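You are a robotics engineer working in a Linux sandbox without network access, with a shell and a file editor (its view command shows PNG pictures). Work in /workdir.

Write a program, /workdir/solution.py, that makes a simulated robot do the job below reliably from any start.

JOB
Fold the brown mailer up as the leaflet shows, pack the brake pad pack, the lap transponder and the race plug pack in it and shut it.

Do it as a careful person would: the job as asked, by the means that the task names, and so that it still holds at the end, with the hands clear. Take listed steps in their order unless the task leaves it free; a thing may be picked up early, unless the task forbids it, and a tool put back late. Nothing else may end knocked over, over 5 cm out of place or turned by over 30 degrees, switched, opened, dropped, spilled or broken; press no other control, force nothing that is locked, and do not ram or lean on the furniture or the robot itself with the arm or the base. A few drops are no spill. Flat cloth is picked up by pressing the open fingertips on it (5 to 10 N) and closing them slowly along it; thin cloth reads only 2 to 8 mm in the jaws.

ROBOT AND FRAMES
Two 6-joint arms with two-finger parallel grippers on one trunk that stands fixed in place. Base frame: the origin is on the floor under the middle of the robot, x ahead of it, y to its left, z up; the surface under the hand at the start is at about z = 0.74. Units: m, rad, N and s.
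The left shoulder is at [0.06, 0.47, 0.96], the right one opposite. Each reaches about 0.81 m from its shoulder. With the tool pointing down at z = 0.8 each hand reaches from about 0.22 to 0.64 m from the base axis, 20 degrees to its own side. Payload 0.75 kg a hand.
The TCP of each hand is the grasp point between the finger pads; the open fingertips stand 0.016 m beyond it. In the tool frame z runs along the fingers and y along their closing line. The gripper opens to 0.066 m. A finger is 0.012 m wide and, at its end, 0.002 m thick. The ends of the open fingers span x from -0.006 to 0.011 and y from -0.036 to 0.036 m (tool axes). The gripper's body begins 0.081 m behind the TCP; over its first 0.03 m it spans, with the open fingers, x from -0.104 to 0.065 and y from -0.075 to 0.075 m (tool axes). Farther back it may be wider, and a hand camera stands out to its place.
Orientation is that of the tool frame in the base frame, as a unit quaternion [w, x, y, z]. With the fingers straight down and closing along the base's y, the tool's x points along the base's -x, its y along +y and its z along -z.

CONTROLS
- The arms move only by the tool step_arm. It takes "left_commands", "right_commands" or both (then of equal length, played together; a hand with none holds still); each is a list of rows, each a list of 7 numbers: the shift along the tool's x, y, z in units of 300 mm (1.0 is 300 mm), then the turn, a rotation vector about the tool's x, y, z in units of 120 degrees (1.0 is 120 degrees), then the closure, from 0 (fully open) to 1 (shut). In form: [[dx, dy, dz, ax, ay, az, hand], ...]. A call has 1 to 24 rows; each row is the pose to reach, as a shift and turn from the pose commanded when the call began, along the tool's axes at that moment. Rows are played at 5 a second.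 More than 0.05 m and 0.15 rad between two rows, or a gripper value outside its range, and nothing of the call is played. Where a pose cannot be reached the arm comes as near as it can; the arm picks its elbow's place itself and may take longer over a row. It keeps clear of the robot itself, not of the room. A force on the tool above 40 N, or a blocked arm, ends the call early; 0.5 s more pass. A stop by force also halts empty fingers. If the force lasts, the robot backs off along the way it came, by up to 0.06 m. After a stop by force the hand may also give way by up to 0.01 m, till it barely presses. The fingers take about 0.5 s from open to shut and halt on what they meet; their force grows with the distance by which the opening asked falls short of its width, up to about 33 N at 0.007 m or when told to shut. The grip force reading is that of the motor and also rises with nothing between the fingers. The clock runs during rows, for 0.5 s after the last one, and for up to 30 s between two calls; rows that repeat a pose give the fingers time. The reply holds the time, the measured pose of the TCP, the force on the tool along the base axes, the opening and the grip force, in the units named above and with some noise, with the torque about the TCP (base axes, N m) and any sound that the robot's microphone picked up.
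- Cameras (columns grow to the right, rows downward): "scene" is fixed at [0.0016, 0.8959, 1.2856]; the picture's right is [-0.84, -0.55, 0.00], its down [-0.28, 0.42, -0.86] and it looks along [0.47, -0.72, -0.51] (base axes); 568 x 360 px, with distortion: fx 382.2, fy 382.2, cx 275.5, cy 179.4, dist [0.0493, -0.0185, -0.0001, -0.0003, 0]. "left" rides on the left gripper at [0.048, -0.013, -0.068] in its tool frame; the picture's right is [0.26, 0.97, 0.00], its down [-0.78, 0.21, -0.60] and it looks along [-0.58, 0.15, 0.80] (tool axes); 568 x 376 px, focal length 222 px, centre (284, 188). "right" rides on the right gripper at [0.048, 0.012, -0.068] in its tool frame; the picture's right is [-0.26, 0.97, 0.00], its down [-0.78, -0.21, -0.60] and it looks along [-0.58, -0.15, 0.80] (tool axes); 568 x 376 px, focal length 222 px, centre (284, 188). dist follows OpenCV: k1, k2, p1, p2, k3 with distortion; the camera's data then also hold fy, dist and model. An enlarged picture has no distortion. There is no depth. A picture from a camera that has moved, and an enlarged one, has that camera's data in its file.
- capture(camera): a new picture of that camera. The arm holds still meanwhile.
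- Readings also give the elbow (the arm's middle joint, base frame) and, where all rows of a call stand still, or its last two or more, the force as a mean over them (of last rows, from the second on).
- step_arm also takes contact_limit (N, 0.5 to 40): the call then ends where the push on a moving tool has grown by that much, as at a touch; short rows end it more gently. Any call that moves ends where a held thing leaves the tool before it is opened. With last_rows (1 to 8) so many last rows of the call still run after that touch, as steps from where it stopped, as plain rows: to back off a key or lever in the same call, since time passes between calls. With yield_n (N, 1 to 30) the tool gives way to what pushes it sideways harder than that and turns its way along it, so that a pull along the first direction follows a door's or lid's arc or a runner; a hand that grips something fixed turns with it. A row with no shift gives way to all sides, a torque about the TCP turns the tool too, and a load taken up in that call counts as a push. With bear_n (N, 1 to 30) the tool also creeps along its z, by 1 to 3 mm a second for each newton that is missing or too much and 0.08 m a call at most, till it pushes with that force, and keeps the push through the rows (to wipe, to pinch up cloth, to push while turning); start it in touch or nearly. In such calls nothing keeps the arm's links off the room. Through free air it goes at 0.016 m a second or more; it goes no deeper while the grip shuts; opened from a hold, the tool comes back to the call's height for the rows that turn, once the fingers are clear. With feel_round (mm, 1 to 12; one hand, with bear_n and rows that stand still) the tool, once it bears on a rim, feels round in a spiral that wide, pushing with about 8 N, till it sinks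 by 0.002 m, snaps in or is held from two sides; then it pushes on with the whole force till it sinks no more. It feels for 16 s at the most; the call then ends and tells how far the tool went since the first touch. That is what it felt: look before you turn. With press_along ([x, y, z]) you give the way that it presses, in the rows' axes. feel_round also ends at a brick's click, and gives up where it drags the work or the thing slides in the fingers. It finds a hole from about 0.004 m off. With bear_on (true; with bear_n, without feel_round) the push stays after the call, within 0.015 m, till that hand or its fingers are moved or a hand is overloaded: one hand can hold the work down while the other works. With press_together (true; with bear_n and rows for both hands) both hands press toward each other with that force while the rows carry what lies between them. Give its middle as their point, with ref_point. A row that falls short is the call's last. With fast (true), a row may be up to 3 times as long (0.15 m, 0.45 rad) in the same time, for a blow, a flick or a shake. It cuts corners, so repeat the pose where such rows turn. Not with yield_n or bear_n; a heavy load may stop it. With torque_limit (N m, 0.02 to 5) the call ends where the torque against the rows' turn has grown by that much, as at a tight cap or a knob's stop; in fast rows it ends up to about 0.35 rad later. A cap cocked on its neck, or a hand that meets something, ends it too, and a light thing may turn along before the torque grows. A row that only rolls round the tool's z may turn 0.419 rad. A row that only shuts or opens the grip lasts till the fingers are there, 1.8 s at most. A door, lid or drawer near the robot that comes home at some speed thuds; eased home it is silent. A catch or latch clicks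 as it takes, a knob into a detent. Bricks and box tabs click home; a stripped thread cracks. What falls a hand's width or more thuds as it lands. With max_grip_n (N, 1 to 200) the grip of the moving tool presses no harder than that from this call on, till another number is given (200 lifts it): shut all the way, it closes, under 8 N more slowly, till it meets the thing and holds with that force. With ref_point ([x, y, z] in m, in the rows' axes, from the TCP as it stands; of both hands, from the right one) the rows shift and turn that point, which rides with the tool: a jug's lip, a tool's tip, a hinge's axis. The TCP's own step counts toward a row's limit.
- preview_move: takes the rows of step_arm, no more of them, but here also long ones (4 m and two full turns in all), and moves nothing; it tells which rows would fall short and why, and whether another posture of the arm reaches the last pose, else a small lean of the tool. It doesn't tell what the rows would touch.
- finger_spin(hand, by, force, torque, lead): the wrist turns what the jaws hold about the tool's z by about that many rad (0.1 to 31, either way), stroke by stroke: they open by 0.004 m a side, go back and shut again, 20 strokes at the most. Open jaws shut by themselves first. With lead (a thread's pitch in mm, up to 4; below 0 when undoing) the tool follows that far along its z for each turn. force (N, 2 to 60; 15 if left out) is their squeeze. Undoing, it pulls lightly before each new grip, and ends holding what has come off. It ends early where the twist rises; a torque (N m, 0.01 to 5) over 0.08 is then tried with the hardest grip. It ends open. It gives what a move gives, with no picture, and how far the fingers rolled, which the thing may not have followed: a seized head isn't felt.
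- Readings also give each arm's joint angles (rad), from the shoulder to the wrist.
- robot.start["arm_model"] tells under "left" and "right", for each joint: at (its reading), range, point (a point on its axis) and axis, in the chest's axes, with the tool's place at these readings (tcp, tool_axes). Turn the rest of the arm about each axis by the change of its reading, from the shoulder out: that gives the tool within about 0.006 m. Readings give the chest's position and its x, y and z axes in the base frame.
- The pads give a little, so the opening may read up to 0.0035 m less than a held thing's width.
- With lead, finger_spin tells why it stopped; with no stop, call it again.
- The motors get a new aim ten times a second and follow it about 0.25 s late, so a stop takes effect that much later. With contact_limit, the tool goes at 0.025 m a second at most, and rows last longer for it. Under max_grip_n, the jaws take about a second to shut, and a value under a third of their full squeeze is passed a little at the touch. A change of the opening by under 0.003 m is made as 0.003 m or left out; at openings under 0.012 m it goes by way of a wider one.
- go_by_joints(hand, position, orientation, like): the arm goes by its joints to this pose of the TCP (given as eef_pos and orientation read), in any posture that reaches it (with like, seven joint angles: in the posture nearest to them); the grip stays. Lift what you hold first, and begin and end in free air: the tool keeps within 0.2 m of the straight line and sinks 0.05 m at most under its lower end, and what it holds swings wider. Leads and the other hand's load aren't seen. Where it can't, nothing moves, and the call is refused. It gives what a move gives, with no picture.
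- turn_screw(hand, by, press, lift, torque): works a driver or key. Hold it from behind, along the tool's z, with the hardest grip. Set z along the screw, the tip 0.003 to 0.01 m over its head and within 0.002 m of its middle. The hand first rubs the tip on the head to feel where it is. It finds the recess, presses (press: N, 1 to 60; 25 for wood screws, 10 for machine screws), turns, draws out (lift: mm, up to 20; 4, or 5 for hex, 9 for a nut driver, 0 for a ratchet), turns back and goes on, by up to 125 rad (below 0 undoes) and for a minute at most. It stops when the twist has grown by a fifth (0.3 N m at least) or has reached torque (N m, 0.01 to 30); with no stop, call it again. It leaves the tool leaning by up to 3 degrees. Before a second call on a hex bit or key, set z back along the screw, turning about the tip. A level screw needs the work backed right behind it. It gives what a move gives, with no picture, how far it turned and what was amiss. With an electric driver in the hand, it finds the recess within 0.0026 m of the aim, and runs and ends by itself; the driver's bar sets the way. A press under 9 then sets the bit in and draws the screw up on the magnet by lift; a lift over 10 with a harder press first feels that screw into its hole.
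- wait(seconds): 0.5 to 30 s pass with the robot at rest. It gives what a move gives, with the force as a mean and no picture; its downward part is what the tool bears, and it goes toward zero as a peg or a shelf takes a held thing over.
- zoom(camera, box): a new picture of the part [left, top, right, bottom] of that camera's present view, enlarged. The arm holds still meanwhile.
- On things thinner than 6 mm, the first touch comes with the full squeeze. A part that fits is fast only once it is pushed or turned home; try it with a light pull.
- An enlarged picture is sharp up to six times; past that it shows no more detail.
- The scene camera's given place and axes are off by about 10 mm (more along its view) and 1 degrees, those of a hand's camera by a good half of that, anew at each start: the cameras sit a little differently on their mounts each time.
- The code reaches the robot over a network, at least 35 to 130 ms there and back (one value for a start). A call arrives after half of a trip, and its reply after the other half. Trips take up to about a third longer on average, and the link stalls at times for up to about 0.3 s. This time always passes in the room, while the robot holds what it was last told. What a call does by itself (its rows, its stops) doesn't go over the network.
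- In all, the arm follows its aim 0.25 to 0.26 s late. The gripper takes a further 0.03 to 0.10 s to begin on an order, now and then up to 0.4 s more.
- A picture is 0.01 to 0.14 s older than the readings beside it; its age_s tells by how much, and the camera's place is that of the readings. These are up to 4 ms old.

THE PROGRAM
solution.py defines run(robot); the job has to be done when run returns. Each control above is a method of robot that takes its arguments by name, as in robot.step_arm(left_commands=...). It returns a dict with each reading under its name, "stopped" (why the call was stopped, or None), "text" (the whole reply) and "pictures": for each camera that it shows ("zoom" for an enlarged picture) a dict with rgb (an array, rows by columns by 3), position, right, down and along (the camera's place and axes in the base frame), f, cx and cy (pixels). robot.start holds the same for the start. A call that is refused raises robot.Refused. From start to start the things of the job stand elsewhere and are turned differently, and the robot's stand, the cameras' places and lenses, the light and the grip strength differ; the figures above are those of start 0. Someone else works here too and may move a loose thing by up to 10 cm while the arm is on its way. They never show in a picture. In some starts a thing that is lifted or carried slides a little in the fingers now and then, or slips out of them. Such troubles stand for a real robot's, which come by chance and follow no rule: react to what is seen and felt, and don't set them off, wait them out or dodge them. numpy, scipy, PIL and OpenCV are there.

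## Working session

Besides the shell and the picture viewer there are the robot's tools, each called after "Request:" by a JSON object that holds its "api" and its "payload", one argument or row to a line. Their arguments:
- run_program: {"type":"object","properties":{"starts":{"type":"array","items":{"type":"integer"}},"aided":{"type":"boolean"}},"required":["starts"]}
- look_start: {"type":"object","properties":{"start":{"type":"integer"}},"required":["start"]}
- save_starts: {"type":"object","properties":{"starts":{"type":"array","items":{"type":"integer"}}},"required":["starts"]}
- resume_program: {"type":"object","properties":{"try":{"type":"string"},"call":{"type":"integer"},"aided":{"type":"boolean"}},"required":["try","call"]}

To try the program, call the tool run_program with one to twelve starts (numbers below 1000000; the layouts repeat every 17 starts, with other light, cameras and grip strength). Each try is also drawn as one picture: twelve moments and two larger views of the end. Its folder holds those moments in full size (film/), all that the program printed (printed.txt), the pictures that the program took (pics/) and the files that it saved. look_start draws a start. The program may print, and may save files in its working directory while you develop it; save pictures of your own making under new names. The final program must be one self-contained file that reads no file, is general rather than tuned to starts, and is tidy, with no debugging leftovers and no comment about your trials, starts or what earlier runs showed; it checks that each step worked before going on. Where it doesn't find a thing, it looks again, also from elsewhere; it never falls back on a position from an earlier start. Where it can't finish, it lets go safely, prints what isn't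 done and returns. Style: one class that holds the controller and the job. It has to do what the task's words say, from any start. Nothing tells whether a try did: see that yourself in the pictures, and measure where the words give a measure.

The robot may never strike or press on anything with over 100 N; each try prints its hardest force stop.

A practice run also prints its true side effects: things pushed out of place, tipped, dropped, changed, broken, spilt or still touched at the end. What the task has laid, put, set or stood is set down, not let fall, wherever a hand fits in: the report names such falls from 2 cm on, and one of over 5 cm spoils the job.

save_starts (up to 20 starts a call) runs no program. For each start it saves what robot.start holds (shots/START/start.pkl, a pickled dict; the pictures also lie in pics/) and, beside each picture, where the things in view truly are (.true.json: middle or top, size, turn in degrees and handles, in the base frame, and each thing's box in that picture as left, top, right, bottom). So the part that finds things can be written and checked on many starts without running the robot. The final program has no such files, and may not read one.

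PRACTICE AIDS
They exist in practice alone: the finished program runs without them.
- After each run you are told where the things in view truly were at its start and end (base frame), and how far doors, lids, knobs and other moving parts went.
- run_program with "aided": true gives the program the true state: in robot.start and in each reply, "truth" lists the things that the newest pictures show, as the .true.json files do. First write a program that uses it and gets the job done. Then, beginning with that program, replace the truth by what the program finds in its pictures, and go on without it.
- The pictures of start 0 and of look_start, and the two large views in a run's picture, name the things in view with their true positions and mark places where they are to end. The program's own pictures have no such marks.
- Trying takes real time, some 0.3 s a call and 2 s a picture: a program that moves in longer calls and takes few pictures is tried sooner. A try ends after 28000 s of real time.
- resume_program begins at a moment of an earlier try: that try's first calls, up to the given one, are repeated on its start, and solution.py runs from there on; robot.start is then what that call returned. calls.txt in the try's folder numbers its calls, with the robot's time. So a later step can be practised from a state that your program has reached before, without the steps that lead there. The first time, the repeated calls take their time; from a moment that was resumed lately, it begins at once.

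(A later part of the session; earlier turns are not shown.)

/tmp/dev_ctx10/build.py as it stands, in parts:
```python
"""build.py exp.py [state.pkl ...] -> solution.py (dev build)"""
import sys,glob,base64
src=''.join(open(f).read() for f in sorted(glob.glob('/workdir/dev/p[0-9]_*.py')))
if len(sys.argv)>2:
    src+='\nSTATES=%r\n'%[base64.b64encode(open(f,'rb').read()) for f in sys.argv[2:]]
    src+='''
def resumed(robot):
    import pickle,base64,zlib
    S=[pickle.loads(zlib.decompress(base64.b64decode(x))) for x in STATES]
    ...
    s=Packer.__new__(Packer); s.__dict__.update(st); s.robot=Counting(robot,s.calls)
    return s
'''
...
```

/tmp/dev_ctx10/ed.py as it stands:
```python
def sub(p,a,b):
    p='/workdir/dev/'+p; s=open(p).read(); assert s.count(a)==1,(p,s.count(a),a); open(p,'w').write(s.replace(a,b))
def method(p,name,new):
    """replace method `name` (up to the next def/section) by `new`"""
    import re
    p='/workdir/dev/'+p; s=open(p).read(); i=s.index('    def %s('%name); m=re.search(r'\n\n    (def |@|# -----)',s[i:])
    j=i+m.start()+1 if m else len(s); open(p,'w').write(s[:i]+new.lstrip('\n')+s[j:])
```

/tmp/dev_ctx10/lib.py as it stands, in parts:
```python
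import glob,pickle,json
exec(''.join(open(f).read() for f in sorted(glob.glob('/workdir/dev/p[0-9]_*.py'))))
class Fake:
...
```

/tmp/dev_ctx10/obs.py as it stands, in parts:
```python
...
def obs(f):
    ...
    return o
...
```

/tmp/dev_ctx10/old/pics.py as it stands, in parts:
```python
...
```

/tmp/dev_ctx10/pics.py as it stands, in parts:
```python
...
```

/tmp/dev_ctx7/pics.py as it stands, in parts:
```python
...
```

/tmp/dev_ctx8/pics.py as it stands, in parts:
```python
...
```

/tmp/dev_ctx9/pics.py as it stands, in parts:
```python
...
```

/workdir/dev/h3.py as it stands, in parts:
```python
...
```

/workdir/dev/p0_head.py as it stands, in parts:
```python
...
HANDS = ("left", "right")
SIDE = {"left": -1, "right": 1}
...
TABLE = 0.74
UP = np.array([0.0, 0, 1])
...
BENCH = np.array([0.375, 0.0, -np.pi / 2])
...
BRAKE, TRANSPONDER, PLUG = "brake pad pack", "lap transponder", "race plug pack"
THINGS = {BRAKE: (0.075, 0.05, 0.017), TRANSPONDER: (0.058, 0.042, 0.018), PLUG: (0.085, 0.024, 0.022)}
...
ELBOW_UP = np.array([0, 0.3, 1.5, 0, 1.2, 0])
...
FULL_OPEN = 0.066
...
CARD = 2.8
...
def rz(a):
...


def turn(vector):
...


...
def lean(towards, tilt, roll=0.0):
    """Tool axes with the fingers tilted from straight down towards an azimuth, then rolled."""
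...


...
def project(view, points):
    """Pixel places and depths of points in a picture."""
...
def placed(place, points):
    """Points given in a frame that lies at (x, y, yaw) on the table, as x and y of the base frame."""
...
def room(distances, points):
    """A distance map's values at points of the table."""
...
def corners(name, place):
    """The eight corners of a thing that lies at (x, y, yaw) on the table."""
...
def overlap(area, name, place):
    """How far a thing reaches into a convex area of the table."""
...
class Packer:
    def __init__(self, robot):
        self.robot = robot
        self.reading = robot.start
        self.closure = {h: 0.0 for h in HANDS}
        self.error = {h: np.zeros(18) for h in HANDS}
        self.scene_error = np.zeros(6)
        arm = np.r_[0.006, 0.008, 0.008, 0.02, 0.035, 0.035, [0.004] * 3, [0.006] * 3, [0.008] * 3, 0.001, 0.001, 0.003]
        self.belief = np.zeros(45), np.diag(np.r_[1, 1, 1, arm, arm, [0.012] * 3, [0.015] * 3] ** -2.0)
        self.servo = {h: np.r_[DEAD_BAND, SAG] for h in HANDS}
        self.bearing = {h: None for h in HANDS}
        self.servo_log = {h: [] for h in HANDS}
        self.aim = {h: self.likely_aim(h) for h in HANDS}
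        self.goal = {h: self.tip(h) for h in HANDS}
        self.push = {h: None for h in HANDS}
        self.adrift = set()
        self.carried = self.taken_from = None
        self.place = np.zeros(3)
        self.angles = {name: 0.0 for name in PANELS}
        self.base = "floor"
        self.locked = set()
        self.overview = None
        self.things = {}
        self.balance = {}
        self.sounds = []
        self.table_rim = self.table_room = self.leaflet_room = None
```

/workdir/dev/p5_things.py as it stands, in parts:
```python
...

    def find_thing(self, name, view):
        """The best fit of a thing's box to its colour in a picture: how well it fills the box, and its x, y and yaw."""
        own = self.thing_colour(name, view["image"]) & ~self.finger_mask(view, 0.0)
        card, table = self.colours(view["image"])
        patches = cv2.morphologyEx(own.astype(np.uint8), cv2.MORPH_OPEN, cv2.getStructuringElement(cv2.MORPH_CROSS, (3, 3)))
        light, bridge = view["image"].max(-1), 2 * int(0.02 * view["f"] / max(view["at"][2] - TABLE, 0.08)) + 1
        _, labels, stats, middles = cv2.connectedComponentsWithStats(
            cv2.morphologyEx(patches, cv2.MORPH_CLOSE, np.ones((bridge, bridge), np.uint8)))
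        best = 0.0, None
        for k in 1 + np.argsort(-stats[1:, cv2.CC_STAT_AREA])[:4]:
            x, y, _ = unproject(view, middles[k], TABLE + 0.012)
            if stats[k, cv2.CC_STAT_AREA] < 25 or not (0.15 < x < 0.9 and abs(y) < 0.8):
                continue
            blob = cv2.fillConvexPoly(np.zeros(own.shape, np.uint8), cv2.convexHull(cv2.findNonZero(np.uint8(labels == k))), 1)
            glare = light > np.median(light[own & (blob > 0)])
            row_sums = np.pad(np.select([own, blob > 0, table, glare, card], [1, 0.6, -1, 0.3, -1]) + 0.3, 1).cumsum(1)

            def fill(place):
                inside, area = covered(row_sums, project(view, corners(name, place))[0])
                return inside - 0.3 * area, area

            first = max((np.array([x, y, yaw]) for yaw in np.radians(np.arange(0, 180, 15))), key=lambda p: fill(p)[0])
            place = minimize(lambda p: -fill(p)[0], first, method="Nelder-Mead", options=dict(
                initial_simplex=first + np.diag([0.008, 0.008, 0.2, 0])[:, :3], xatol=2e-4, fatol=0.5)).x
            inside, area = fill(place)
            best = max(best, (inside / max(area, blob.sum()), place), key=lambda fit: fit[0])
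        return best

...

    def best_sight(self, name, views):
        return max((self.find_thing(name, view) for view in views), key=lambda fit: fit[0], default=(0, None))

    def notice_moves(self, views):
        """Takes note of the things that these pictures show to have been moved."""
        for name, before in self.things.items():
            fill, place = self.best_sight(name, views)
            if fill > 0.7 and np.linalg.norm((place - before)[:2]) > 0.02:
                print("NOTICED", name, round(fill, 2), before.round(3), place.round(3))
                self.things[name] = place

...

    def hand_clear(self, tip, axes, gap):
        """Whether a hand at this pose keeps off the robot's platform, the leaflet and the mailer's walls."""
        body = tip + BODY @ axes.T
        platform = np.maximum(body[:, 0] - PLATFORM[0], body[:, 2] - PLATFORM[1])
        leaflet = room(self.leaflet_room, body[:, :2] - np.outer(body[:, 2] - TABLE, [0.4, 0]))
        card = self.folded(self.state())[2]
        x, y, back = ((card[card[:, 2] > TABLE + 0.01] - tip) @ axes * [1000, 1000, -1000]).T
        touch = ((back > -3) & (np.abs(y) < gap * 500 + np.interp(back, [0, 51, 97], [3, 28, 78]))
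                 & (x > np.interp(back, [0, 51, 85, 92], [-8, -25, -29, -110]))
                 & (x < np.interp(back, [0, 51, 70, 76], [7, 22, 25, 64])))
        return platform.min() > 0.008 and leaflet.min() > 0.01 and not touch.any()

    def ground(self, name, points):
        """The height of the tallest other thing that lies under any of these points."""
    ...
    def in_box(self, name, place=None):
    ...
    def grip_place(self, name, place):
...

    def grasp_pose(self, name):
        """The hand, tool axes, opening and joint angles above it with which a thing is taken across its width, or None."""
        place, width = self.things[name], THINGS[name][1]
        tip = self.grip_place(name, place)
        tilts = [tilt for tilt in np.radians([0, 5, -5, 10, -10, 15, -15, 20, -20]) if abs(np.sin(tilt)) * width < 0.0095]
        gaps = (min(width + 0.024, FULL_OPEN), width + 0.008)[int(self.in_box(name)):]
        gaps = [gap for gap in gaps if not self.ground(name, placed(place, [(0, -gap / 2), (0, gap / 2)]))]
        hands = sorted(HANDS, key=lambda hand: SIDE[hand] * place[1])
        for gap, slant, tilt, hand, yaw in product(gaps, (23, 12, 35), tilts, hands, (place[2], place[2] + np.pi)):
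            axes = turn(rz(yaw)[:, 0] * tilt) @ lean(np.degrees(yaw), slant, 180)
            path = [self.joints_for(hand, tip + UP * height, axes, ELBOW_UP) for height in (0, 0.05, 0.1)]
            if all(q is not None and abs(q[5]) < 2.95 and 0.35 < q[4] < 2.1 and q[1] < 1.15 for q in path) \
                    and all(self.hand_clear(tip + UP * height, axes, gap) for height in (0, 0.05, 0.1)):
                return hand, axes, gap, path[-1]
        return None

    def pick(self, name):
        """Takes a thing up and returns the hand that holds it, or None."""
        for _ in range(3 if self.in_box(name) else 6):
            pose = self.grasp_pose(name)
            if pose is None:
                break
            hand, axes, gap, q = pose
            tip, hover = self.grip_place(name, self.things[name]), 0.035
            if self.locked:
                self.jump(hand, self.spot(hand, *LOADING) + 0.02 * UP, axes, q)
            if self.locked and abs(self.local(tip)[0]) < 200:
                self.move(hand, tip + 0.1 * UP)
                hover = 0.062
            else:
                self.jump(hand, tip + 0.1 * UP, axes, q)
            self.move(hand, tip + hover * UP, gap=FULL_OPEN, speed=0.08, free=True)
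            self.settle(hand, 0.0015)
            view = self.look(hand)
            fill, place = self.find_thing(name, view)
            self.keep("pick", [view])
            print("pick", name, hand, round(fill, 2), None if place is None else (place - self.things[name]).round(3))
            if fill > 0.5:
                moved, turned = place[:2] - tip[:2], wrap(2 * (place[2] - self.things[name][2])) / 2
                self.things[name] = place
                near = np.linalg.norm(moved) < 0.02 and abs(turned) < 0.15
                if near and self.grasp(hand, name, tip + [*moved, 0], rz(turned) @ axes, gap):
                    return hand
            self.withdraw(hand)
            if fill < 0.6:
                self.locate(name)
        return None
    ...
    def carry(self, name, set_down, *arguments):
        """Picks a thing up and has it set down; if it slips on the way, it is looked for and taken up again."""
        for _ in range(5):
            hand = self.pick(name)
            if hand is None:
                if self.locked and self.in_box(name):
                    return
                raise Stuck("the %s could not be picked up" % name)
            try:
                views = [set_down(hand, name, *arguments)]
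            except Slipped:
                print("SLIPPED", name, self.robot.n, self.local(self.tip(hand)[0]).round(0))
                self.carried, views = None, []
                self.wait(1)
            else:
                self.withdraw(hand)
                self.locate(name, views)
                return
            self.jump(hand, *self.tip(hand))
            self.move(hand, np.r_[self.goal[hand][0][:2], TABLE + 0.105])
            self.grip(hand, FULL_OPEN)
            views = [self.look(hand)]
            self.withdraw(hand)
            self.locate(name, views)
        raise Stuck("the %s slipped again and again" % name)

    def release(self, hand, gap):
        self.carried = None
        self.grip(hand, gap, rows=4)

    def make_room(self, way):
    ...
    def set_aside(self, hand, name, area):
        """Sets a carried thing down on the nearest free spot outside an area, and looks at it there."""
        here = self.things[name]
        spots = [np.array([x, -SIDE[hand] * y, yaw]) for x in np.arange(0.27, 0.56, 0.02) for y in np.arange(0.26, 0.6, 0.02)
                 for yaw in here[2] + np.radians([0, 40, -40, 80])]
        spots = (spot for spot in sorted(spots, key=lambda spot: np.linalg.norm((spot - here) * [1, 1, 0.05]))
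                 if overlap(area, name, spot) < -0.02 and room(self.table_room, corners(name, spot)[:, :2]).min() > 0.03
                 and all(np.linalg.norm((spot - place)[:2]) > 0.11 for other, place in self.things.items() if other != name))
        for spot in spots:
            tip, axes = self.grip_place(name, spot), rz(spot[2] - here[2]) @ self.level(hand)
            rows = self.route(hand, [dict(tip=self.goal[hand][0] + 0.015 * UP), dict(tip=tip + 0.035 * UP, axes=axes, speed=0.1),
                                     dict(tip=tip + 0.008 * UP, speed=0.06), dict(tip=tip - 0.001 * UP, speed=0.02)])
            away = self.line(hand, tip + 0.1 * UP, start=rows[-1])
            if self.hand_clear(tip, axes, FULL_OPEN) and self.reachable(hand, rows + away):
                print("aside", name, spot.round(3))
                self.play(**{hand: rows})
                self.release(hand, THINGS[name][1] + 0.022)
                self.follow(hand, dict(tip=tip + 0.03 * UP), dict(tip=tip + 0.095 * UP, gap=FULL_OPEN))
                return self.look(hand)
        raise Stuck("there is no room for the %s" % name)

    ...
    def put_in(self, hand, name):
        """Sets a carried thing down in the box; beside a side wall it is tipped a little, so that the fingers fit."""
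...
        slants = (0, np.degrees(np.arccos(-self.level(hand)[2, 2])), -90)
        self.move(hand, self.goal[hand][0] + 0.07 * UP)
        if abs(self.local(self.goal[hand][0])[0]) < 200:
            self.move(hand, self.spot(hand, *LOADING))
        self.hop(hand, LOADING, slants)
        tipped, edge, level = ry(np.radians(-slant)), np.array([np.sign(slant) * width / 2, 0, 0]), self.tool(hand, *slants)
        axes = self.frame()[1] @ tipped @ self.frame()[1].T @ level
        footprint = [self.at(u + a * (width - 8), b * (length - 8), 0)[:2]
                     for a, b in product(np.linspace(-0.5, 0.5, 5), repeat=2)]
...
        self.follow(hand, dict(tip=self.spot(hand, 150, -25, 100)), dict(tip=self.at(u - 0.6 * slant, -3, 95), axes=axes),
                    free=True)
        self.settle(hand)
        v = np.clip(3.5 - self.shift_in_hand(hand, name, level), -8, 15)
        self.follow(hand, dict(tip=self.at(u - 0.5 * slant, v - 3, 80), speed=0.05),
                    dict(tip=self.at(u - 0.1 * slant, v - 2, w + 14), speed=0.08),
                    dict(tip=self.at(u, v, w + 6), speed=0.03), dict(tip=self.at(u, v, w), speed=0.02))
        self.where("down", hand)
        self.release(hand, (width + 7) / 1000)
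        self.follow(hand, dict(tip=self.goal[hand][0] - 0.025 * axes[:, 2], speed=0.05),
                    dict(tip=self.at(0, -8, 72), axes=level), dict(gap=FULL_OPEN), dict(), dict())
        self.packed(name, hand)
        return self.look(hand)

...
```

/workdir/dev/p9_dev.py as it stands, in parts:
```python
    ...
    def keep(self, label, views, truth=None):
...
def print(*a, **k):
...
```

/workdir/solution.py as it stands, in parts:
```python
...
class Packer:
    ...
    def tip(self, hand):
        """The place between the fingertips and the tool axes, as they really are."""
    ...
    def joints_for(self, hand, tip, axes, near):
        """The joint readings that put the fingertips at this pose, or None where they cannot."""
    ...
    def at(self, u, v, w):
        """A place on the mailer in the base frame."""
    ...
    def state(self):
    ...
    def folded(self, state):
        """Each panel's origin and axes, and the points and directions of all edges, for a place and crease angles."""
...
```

```bash
cd /workdir && grep -n "THINGS\|corners(\|overlap(" dev/p[0-8]_*.py | sed 's#dev/##' | cut -c1-190; sh dev/keep.sh 067; python3 dev/pics.py 67 -9 9 3 0.8
```

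```text
p0_head.py:57:THINGS = {BRAKE: (0.075, 0.05, 0.017), TRANSPONDER: (0.058, 0.042, 0.018), PLUG: (0.085, 0.024, 0.022)}
p0_head.py:312:def corners(name, place):
p0_head.py:314:    box = np.array([(a, b, c) for a in (-0.5, 0.5) for b in (-0.5, 0.5) for c in (0, 1)]) * THINGS[name]
p0_head.py:318:def overlap(area, name, place):
p0_head.py:320:    return max(cv2.pointPolygonTest(area, (x, y), True) for x, y, _ in corners(name, place))
p3_start.py:43:        for name in THINGS:
p3_start.py:60:        for shape in shapes + [corners(*thing)[:, :2] for thing in self.things.items()]:
p5_things.py:33:                inside, area = covered(row_sums, project(view, corners(name, place))[0])
p5_things.py:95:                 if (2 * np.abs((points - place[:2]) @ rz(place[2])[:2, :2]) < THINGS[other][:2]).all(1).any()]
p5_things.py:96:        return max((THINGS[other][2] for other in under if other != name), default=0)
p5_things.py:100:        return bool(np.all(np.abs(self.local(corners(name, place))[:, :2]) < [86, 59]))
p5_things.py:103:        return np.r_[place[:2], TABLE + THINGS[name][2] - 0.0095]
p5_things.py:107:        place, width = self.things[name], THINGS[name][1]
p5_things.py:181:        return abs(self.reading[hand + "_gripper_width"] - THINGS[name][1]) < 0.005
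p5_things.py:219:            names = [name for name, place in self.things.items() if overlap(area, name, place) > -0.002]
p5_things.py:231:                 if overlap(area, name, spot) < -0.02 and room(self.table_room, corners(name, spot)[:, :2]).min() > 0.03
p5_things.py:241:                self.release(hand, THINGS[name][1] + 0.022)
p5_things.py:273:        (u, slant), (length, width, height) = LAYOUT[name], 1000 * np.array(THINGS[name])
p7_job.py:52:                 *(("packing the " + name, partial(self.pack, name)) for name in THINGS),
```

View /tmp/a.png

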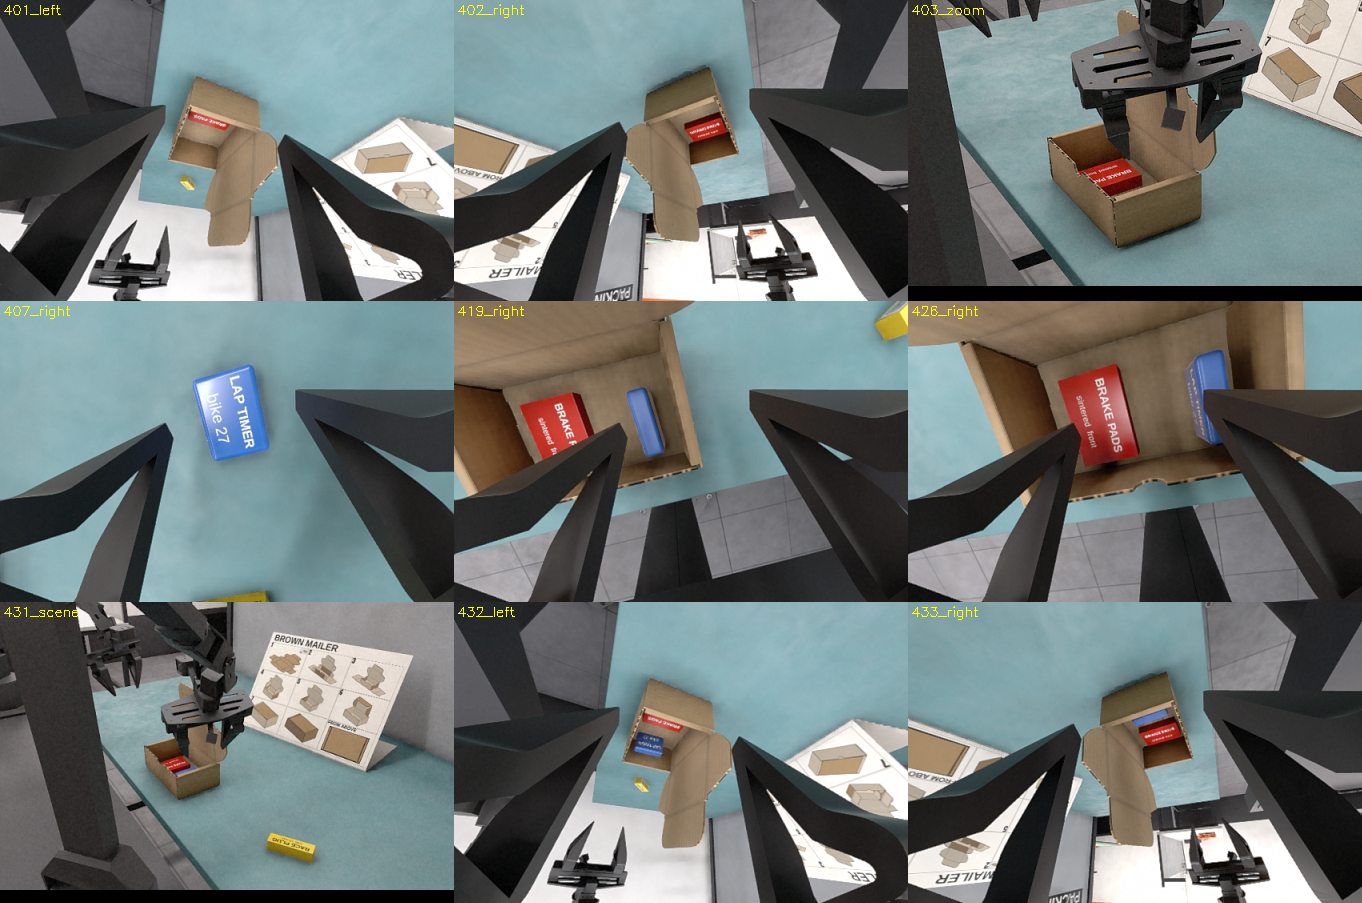

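```bash
cd /workdir && python3 - <<'E'
exec(open('/workdir/dev/ed.py').read())
f='p0_head.py'
sub(f,'def corners(name, place):','def corners(size, place):'); sub(f,' * THINGS[name]',' * size')
sub(f,'def overlap(area, name, place)','def overlap(area, size, place)'); sub(f,'in corners(name, place))','in corners(size, place))')
sub(f,'        self.things = {}\n','        self.things = {}\n        self.sizes = dict(THINGS)\n        self.fallen = set()\n')
sub('p3_start.py','corners(*thing)[:, :2] for thing in self.things.items()','corners(THINGS[name], place)[:, :2] for name, place in self.things.items()')
f='p5_things.py'; p='/workdir/dev/'+f; s=open(p).read()
s=s.replace('THINGS[name]','self.sizes[name]').replace('THINGS[other]','self.sizes[other]').replace('overlap(area, name,','overlap(area, self.sizes[name],')
s=s.replace('project(view, corners(name, place))','project(view, corners(size, place))').replace('corners(name,','corners(self.sizes[name],')
s=s.replace('def find_thing(self, name, view):','def find_thing(self, name, size, view):').replace('self.find_thing(name, ','self.find_thing(name, self.sizes[name], ')
open(p,'w').write(s)
method(f,'best_sight','''
    def best_sight(self, name, views):
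        """The best fit in several pictures, with the size that fits: a thing that has fallen may stand on its edge."""
        length, width, height = THINGS[name]
        sizes = [(length, width, height)] + [(length, height, width)] * (name in self.fallen)
        return max(((*self.find_thing(name, size, view), size) for size, view in product(sizes, views)),
                   key=lambda fit: fit[0], default=(0, None, None))
''')
sub(f,'''            fill, place = self.best_sight(name, views)
            if fill > 0.7''','''            fill, place, _ = self.best_sight(name, views)
            if fill > 0.7''')
sub(f,'''            fill, place = self.best_sight(name, views)
            print("   locate", name, round(fill, 2), None if place is None else place.round(3))''','''            fill, place, self.sizes[name] = self.best_sight(name, views)
            self.keep("locate", views[:3])
            print("   locate", name, round(fill, 2), None if place is None else place.round(3), self.sizes[name] if name in self.fallen else "")''')
sub(f,'default=(0, None, None))','default=(0, None, sizes[0]))')
method(f,'grasp_pose','''
    def grasp_pose(self, name):
        """How to take a thing across its width: hand, offset from its middle, tool axes, opening and joints above it."""
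        place, (length, width, _) = self.things[name], self.sizes[name]
        tilts = [tilt for tilt in np.radians([0, 5, -5, 10, -10, 15, -15, 20, -20]) if abs(np.sin(tilt)) * width < 0.0113]
        gaps = (min(width + 0.024, FULL_OPEN), width + 0.008)[int(self.in_box(name)):]
        gaps = [gap for gap in gaps if not self.ground(name, placed(place, [(0, -gap / 2), (0, gap / 2)]))]
        hands = sorted(HANDS, key=lambda hand: SIDE[hand] * place[1])
        card = self.folded(self.state())[2]
        for along, gap, slant, tilt, hand, yaw in product((0, 0.12, -0.12, 0.22), gaps, (23, 12, 35, 18), tilts, hands,
                                                          (place[2], place[2] + np.pi)):
            offset, axes = along * length * rz(yaw)[:, 0], turn(rz(yaw)[:, 0] * tilt) @ lean(np.degrees(yaw), slant, 180)
            tips = self.grip_place(name, place) + offset + np.outer([0, 0.05, 0.1], UP)
            if all(self.hand_clear(tip, axes, gap, card) for tip in tips):
                path = [self.joints_for(hand, tip, axes, ELBOW_UP) for tip in tips]
                if all(q is not None and abs(q[5]) < 2.95 and 0.35 < q[4] < 2.1 and q[1] < 1.15 for q in path):
                    return hand, offset, axes, gap, path[-1]
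        return None
''')
sub(f,'def hand_clear(self, tip, axes, gap):','def hand_clear(self, tip, axes, gap, card):')
sub(f,"the leaflet and the mailer's walls.","the leaflet and these points of the card.")
sub(f,'''        card = self.folded(self.state())[2]
        x, y, back''','''        x, y, back''')
sub(f,'self.hand_clear(tip, axes, FULL_OPEN)','self.hand_clear(tip, axes, FULL_OPEN, self.folded(self.state())[2])')
sub(f,'hand, axes, gap, q = pose','hand, offset, axes, gap, q = pose')
sub(f,'tip, hover = self.grip_place(name, self.things[name]), 0.035','tip, hover = self.grip_place(name, self.things[name]) + offset, 0.035')
sub(f,'moved, turned = place[:2] - tip[:2],','moved, turned = (place - self.things[name])[:2],')
sub(f,'''        here = self.things[name]
''','''        here, size = self.things[name], self.sizes[name]
''')
sub(f,'if overlap(area, self.sizes[name], spot) < -0.02 and room(self.table_room, corners(self.sizes[name], spot)','if overlap(area, size, spot) < -0.02 and room(self.table_room, corners(size, spot)')
sub(f,'self.release(hand, self.sizes[name][1] + 0.022)','self.release(hand, size[1] + 0.022)')
sub(f,'''        slants = (0, np.degrees''','''        slant *= width > height
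        slants = (0, np.degrees''')
E
python3 dev/final.py && python3 dev/lint.py; awk 'length>130{print FNR": "$0}' solution.py; cat dev/lib.py | head -30
cat > dev/t_regrasp.py <<'E'
exec(open('/workdir/dev/obs.py').read())
import zlib,time
st=pickle.loads(zlib.decompress(open('/workdir/data/065_110/s333.pkl','rb').read()))
s=Packer.__new__(Packer); s.__dict__.update(st); s.sizes=dict(THINGS); s.fallen=set()
for n,size in [(k,THINGS[k]) for k in THINGS]+[(TRANSPONDER,(.058,.018,.042))]:
    s.sizes[n]=size; print(n,size)
    for v in (-12,0,12):
        r=[]; t=time.time()
        for u in (0,15,25,32,38,44,50,60):
            s.things={n:np.r_[s.at(u,v,0)[:2],s.place[2]+np.pi/2]}
            g=s.grasp_pose(n); r.append('%d:'%u+('-' if g is None else '%s/%.0f/%.0f/%.0f'%(g[0][0],g[1][0]*1000,np.degrees(np.arcsin(g[2][0,2])),np.degrees(np.arcsin(g[2][2,1])))))
        print('  v',v,*r,'%.1fs'%(time.time()-t))
E
python3 dev/t_regrasp.py
```

```text
bad call hold 1619
bad call come 1654
bad call hold 1914
unused __init__
unused run
import glob,pickle,json
exec(''.join(open(f).read() for f in sorted(glob.glob('/workdir/dev/p[0-9]_*.py'))))
class Fake:
    Refused=Exception
    def __init__(s,start): s.start=start
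def shot(n): return pickle.load(open(f'/workdir/shots/{n}/start.pkl','rb'))
def true0(n):
    d={}
    for c in ['scene','left','right']:
        for t in json.load(open(f'/workdir/shots/{n}/pics/000_{c}.true.json'))['things']: d[t['name']]=t
    return d
def save(f,im): cv2.imwrite(f,np.ascontiguousarray(np.clip(im,0,255).astype('u1')[...,::-1]))
def tile(ims,n):
    h=max(i.shape[0] for i in ims);w=max(i.shape[1] for i in ims); W=np.zeros((h*((len(ims)+n-1)//n),w*n,3),'u1')
    for k,i in enumerate(ims): W[k//n*h:k//n*h+i.shape[0],k%n*w:k%n*w+i.shape[1]]=np.clip(i,0,255)
    return W
def load(f):
    import zlib
    raw=open(f,'rb').read(); return pickle.loads(raw if raw[0]==128 else zlib.decompress(raw))
brake pad pack (0.075, 0.05, 0.017)
  v -12 0:r/0/12/0 15:r/0/12/5 25:r/0/12/10 32:r/0/12/10 38:- 44:- 50:- 60:- 0.2s
  v 0 0:r/0/23/0 15:r/0/18/5 25:r/0/18/10 32:- 38:- 44:- 50:- 60:- 0.2s
  v 12 0:r/0/23/0 15:r/-9/23/5 25:r/-9/18/10 32:- 38:- 44:- 50:- 60:- 0.3s
lap transponder (0.058, 0.042, 0.018)
  v -12 0:r/0/12/0 15:r/0/12/0 25:r/0/12/5 32:r/0/12/10 38:- 44:- 50:- 60:- 0.3s
  v 0 0:r/0/23/0 15:r/0/18/5 25:r/0/18/10 32:r/0/18/10 38:- 44:- 50:- 60:- 0.3s
  v 12 0:r/0/23/0 15:r/0/23/5 25:r/-7/18/10 32:- 38:- 44:- 50:- 60:- 0.3s
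race plug pack (0.085, 0.024, 0.022)
  v -12 0:r/0/12/0 15:r/0/12/0 25:r/0/12/0 32:r/0/12/5 38:r/0/12/5 44:r/0/12/10 50:r/0/12/15 60:- 0.1s
  v 0 0:r/0/23/0 15:r/0/23/0 25:r/0/23/5 32:r/0/18/5 38:r/0/18/10 44:r/0/18/15 50:r/-10/12/15 60:- 0.2s
  v 12 0:r/0/23/0 15:r/0/23/0 25:r/0/23/5 32:r/0/23/10 38:r/-10/23/10 44:r/-10/18/15 50:- 60:- 0.3s
lap transponder (0.058, 0.018, 0.042)
  v -12 0:r/0/23/0 15:r/0/23/0 25:r/0/23/0 32:r/0/23/0 38:r/0/23/0 44:r/0/23/0 50:r/0/23/10 60:r/0/12/20 0.0s
  v 0 0:r/0/23/0 15:r/0/23/0 25:r/0/23/0 32:r/0/23/0 38:r/0/23/0 44:r/0/23/0 50:r/0/23/10 60:r/0/18/20 0.0s
  v 12 0:r/0/23/0 15:r/0/23/0 25:r/0/23/0 32:r/0/23/0 38:r/0/23/0 44:r/0/23/0 50:r/0/35/15 60:- 0.1s
```

```bash
cd /workdir && python3 - <<'E'
exec(open('/workdir/dev/ed.py').read())
f='p5_things.py'
sub(f,'TABLE + self.sizes[name][2] - 0.0095]','TABLE + min(self.sizes[name][2], 0.026) - 0.0095]')
sub(f,'''        u, _, w = [u, 0, CARD + 1000 * self.ground(name, np.array(footprint))] - edge + tipped @ (edge + [0, 0, height - 10.5])
''','''        ground, held = 1000 * self.ground(name, np.array(footprint)), 1000 * (self.grip_place(name, BENCH)[2] - TABLE)
        u, _, w = [u, 0, CARD + ground] - edge + tipped @ (edge + [0, 0, held - 1])
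''')
sub(f,'''        card = self.folded(self.state())[2]
        for along''','''        card, floor = self.folded(self.state())[2], self.in_box(name) * CARD / 1000 * UP
        for along''')
sub(f,'''            offset, axes = along * length * rz(yaw)[:, 0], turn(rz(yaw)[:, 0] * tilt) @ lean(np.degrees(yaw), slant, 180)
''','''            lengthwise = rz(yaw)[:, 0]
            offset, axes = along * length * lengthwise + floor, turn(lengthwise * tilt) @ lean(np.degrees(yaw), slant, 180)
''')
sub(f,'''                self.carried, views = None, []
''','''                self.carried = None
                self.fallen.add(name)
''')
sub('build.py','s.__dict__.update(st);','s.__dict__.update(dict(sizes=dict(THINGS),fallen=set()),**st);')
E
python3 dev/build.py dev/h3.py data/065_110/s333.pkl; python3 dev/lint.py
```

```text
bad call hold 1648
bad call come 1684
bad call hold 1958
no attr told 2112
unused run
unused local trace {'row'}
unused local dump {'name'}
```

Request:
{"api": "resume_program", "payload": {
  "try": "065_start110",
  "call": 333,
  "aided": true
}}

```text
start 110: the program ran to its end; ended at 1080 s after 258 calls; force stops 0; side effects: post box left side is still touched; post box left roll is still touched; post pads was dropped, not set down; brake pad pack was let fall 8 cm into its place; lap transponder was let fall 4 cm into its place; picture: runs/068_start110/film.png
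truly, at the start (base frame, m): brown mailer middle [0.371, -0.079, 0.741], turned -109.0 degrees; brake pad pack middle [0.504, 0.258, 0.748], turned -168.0 degrees; brown mailer inside top [0.374, -0.08, 0.743], turned -109.0 degrees; lap transponder middle [0.604, -0.308, 0.749], turned -151.0 degrees; race plug pack middle [0.42, -0.351, 0.751], turned 123.0 degrees; brown mailer left front ear middle [0.329, 0.051, 0.741], turned to -0.0 degrees (shut 90.0, open 0.0); brown mailer left outer wall middle [0.409, 0.033, 0.741], turned to -0.0 degrees (shut 90.0, open 0.0); brown mailer left wall top middle [0.42, 0.064, 0.741], turned to 0.0 degrees (shut 90.0, open 0.0); brown mailer front wall middle [0.292, -0.051, 0.741], turned to 0.0 degrees (shut 90.0, open 0.0); brown mailer left inner wall middle [0.431, 0.094, 0.741], turned to 0.0 degrees (shut 90.0, open 0.0); brown mailer left back ear middle [0.484, -0.003, 0.741], turned to 0.0 degrees (shut 90.0, open 0.0); brown mailer back wall middle [0.45, -0.106, 0.741], turned to -0.0 degrees (shut 90.0, open 0.0); brown mailer right back ear middle [0.412, -0.208, 0.741], turned to 0.0 degrees (shut 90.0, open 0.0); brown mailer right lid wing middle [0.495, -0.226, 0.741], turned to 0.0 degrees (shut 90.0, open 0.0); brown mailer right front ear middle [0.257, -0.154, 0.741], turned to -0.0 degrees (shut 90.0, open 0.0); brown mailer right outer wall middle [0.332, -0.19, 0.741], turned to -0.0 degrees (shut 90.0, open 0.0)
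truly, at the end (base frame, m): brown mailer middle [0.338, -0.016, 0.741], turned -113.0 degrees; brown mailer left wall top middle [0.372, 0.062, 0.801], turned to 81.1 degrees (shut 90.0, open 0.0); brown mailer left lid wing middle [0.366, 0.055, 0.79], turned to 91.3 degrees (shut 90.0, open 0.0); brown mailer left outer wall middle [0.373, 0.065, 0.771], turned to 89.6 degrees (shut 90.0, open 0.0); brown mailer left inner wall middle [0.37, 0.059, 0.773], turned to 98.1 degrees (shut 90.0, open 0.0); brown mailer lid middle [0.34, -0.017, 0.811], turned to 77.3 degrees (shut 90.0, open 0.0); brown mailer tuck flap middle [0.292, 0.003, 0.796], turned to 99.7 degrees (shut 90.0, open 0.0); brown mailer front wall middle [0.288, 0.005, 0.771], turned to 89.5 degrees (shut 90.0, open 0.0); brown mailer back wall middle [0.388, -0.037, 0.771], turned to 90.9 degrees (shut 90.0, open 0.0); brown mailer right lid wing middle [0.305, -0.085, 0.79], turned to 92.3 degrees (shut 90.0, open 0.0); brown mailer right wall top middle [0.305, -0.095, 0.801], turned to 81.9 degrees (shut 90.0, open 0.0); brown mailer right outer wall middle [0.304, -0.098, 0.771], turned to 89.6 degrees (shut 90.0, open 0.0)
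truly, parts that move: brown mailer left front ear turns from 90 (shut) to 0 (open) degrees: -0 at the start, -0 to 89.5 on the way, 89.5 at the end; brown mailer left outer wall turns from 90 (shut) to 0 (open) degrees: -0 at the start, -0 to 90.4 on the way, 89.6 at the end; brown mailer left wall top turns from 90 (shut) to 0 (open) degrees: 0 at the start, 0 to 81.1 on the way, 81.1 at the end; brown mailer front wall turns from 90 (shut) to 0 (open) degrees: 0 at the start, 0 to 89.5 on the way, 89.5 at the end; brown mailer left inner wall turns from 90 (shut) to 0 (open) degrees: 0 at the start, 0 to 98.2 on the way, 98.1 at the end; brown mailer left back ear turns from 90 (shut) to 0 (open) degrees: 0 at the start, 0 to 90 on the way, 90 at the end; brown mailer back wall turns from 90 (shut) to 0 (open) degrees: -0 at the start, -0 to 91.3 on the way, 90.9 at the end; brown mailer right back ear turns from 90 (shut) to 0 (open) degrees: 0 at the start, 0 to 89.5 on the way, 89.5 at the end
SLIPPED brake pad pack 343 [-29.  -3.  98.]
SLIPPED lap transponder 392 [ 80. -13.  98.]
SLIPPED race plug pack 439 [28. -9. 97.]
AGAIN tuck_in right
AGAIN tuck_in right
Stopped: the step 'tuck in' did not work. Not done: shutting the lid.
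```

```bash
cd /workdir && cut -c1-200 runs/068_start110/log.txt
```

```text
pick brake pad pack left 0.88 [-0.002 -0.001 -0.027]
   lifted #340 l [-300.2  138.7   24.1]/[-0.5 -1.5 -3.4] g49.2 F[ 6.  9. -8.]
DROP brake pad pack [-27.  -7.  99.]
SLIPPED brake pad pack 343 [-29.  -3.  98.]
   locate brake pad pack 0.82 [0.366 0.032 0.033] (0.075, 0.05, 0.017)
pick brake pad pack left 0.85 [ 0.   -0.    0.01]
   lifted #361 l [-33.2  -6.9  25.5]/[-1.3 -0.3 -4.8] g51.0 F[ 1.  0. -8.]
   in hand 0.78 [0.005 0.001 1.583]
   down #370 l [-38.7   0.   14.8]/[-0.2 -0.9 -0.8] g51.0 F[ 2. -0.  2.]
    packed brake [-40.   2.  11.] 268 t0;
   locate brake pad pack 0.79 [0.378 0.039 0.015] (0.075, 0.05, 0.017)
[obs t=670 #381] q0.88 moved [ 0. -1.  0.]  | 
pick lap transponder right 0.81 [-0.001 -0.     0.009]
   lifted #389 r [303.9 227.3  24.8]/[ 0.4 -0.5 -3.7] g41.6 F[-0.  2. -8.]
DROP lap transponder [ 76. -10. 100.]
SLIPPED lap transponder 392 [ 80. -13.  98.]
   locate lap transponder 0.63 [ 0.359 -0.052  0.057] (0.058, 0.018, 0.042)
pick lap transponder right 0.84 [ 0.002 -0.    -0.014]
   lifted #409 r [51.8 -6.9 37. ]/[ 1.5 -0.7 -2.3] g17.6 F[ 2.  1. -6.]
   in hand 0.84 [-0.006 -0.     1.627]
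   down #418 r [43.6  6.1 18.2]/[-1.4 -1.  -0.1] g17.6 F[-2.  1.  4.]
    packed brake [-41.   2.  11.] 268 t0; lap t [44. -0. 24.] -91 t90;
   locate lap transponder 0.58 [ 0.376 -0.046  3.198] (0.058, 0.018, 0.042)
[obs t=747 #429] q0.89 moved [ 0. -0.  0.] LBE=97(90) LI=93(98) | 
pick race plug pack right 0.84 [-0.001  0.001 -0.001]
   lifted #436 r [345.5  43.1  31.6]/[-0.3 -0.3 -0.9] g23.2 F[ 0.  2. -6.]
DROP race plug pack [ 25.  -5. 100.]
SLIPPED race plug pack 439 [28. -9. 97.]
   locate race plug pack 0.55 [ 0.367 -0.015 -0.003] (0.085, 0.024, 0.022)
pick race plug pack right 0.57 [-0.    -0.001  0.024]
   lifted #458 r [16.5 -4.7 32.1]/[ 2.1  2.1 -3.2] g0.0 F[-1.  0. -6.]
   locate race plug pack 0 None (0.085, 0.024, 0.022)
   locate race plug pack 0.54 [ 0.37  -0.005  0.033] (0.085, 0.022, 0.024)
pick race plug pack right 0.58 [0.001 0.    0.01 ]
   lifted #479 r [ 4.6 -1.4 33.5]/[ 2.   0.6 -3.8] g21.2 F[-0. -1. -8.]
   in hand 0.69 [ 0.003 -0.     1.569]
   down #488 r [ 2.1  2.2 17.8]/[-1.9 -0.5  1.5] g21.2 F[11. -6.  4.]
    packed brake [-47.   6.  11.] 268 t0; lap t [49.  0. 12.] 268 t180; race  [ 2.  1. 15.] 88 t90;
   locate race plug pack 0.59 [ 0.377 -0.003 -0.006] (0.085, 0.024, 0.022)
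[obs t=859 #499] q0.91 moved [ 4.  8. -0.] LBE=96(90) LT=77(81) LI=93(98) | 
[obs t=890 #511] q0.91 moved [ 3. -0.  1.] lid=4 LBE=96(90) LT=72(81) LI=97 LW=48 RW=51 | 
[wings over t=910 #515] l [-51.  54. 124.]/[-5.3  8.4  1.5] r [ 51.  54. 125.]/[5.3 7.7 1.6]
[obs t=917 #521] q0.94 moved [ 4. -1.  0.] lid=5 tuck=-1 LFE=95(90) LBE=96(90) LT=68(81) LW=92 RW=93 | 
[obs t=926 #526] q0.89 moved [-1. -0. -0.] lid=5 tuck=-0 LFE=98 LT=67(81) | l [-88. -24.  62.]/[-0.9 -1.9 -2.4]
[105 t=942 #530] l [-90. -23.  61.]/[-2.4 -1.4 -3.1]
[obs t=948 #536] q0.88 moved [ 1. -0.  1.] lid=1 tuck=56 LBE=102(90) LT=68(81) RW=95(92) | l [-90. -23.  61.]/[-2.6 -1.5 -3.3]
[lid 62 t=964 #541] l [-90. -23.  61.]/[-2.7 -1.4 -3.4] r [ 13. -24. 104.]/[ 1.   0.8 -1.7]
[obs t=968 #546] q0.86 moved [0. 0. 0.] lid=33 tuck=58(56) LBE=102(90) LT=67(81) | l [-90. -23.  61.]/[-2.5 -1.4 -3.4]
[62 t=980 #549] l [-90. -24.  61.]/[-2.5 -1.4 -3.6] r [  3. -29.  86.]/[-0.3 -0.1 -1.1]
   pressed #552 r [  2.9 -40.3  79.6]/[-0.5  5.5 13.2] g47.4 F[12. -7. 20.]
[obs t=995 #556] q0.91 moved [-1.  1.  0.] lid=84(79) tuck=84(98) LFE=103 LBE=107(90) LT=63(81) LW=95(91) | l [-90. -23.  60.]/[-2.7 -1.3 -4. ]
AGAIN tuck_in right
[62 t=1010 #559] l [-90. -22.  59.]/[-3.7 -1.3 -5. ] r [  7. -20.  95.]/[3.7 8.6 7.7]
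   pressed #562 r [  5.2 -38.5  78.3]/[ 1.8  7.2 11.9] g48.4 F[12. -7. 18.]
[obs t=1025 #566] q0.89 moved [-25. -13. -14.] lid=79 tuck=74(100) LT=59(81) | l [-98. -31.  40.]/[-11.6 -10.5 -24.1]
AGAIN tuck_in right
[obs t=1034 #573] q0.87 moved [ 0. -2. -0.] lid=89(77) tuck=77(100) LT=60(81) | l [-197.  -47.  164.]/[-1.6 -2.  -6.4]
[obs t=1044 #579] q0.95 moved [0. 0. 0.] lid=77 tuck=96(100) LT=63(81) LI=105(98) | l [-87. -24.  63.]/[ 0.2 -1.7 -1.2]
[62 t=1058 #582] l [-87. -24.  63.]/[-0.1 -1.7 -1.3] r [  6. -19.  94.]/[2.9 9.5 7.2]
   pressed #585 r [  3.8 -34.6  78.3]/[ 0.4 11.1 11.9] g47.6 F[17. -4. 21.]
[obs t=1073 #589] q0.92 moved [-21.  -2. -12.] ERR[-0.3  1.8  0.4] front=85(90) lid=81(77) tuck=71(100) LBE=108 LT=56(81) LI=104(98) | l [-88. -23.  62.]/[-1.3 -0.9 -1.9]
Traceback (most recent call last):
  File "solution.py", line 2087, in work
    step()
    ~~~~^^
  File "solution.py", line 2023, in shut
    self.until(self.is_shut, self.tuck_in, "right")
    ~~~~~~~~~~^^^^^^^^^^^^^^^^^^^^^^^^^^^^^^^^^^^^^
  File "solution.py", line 1119, in until
    raise Stuck("the step '%s' did not work" % step.__name__.replace("_", " "))
<run_path>.Stuck: the step 'tuck in' did not work

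Stopped: the step 'tuck in' did not work. Not done: shutting the lid.
```

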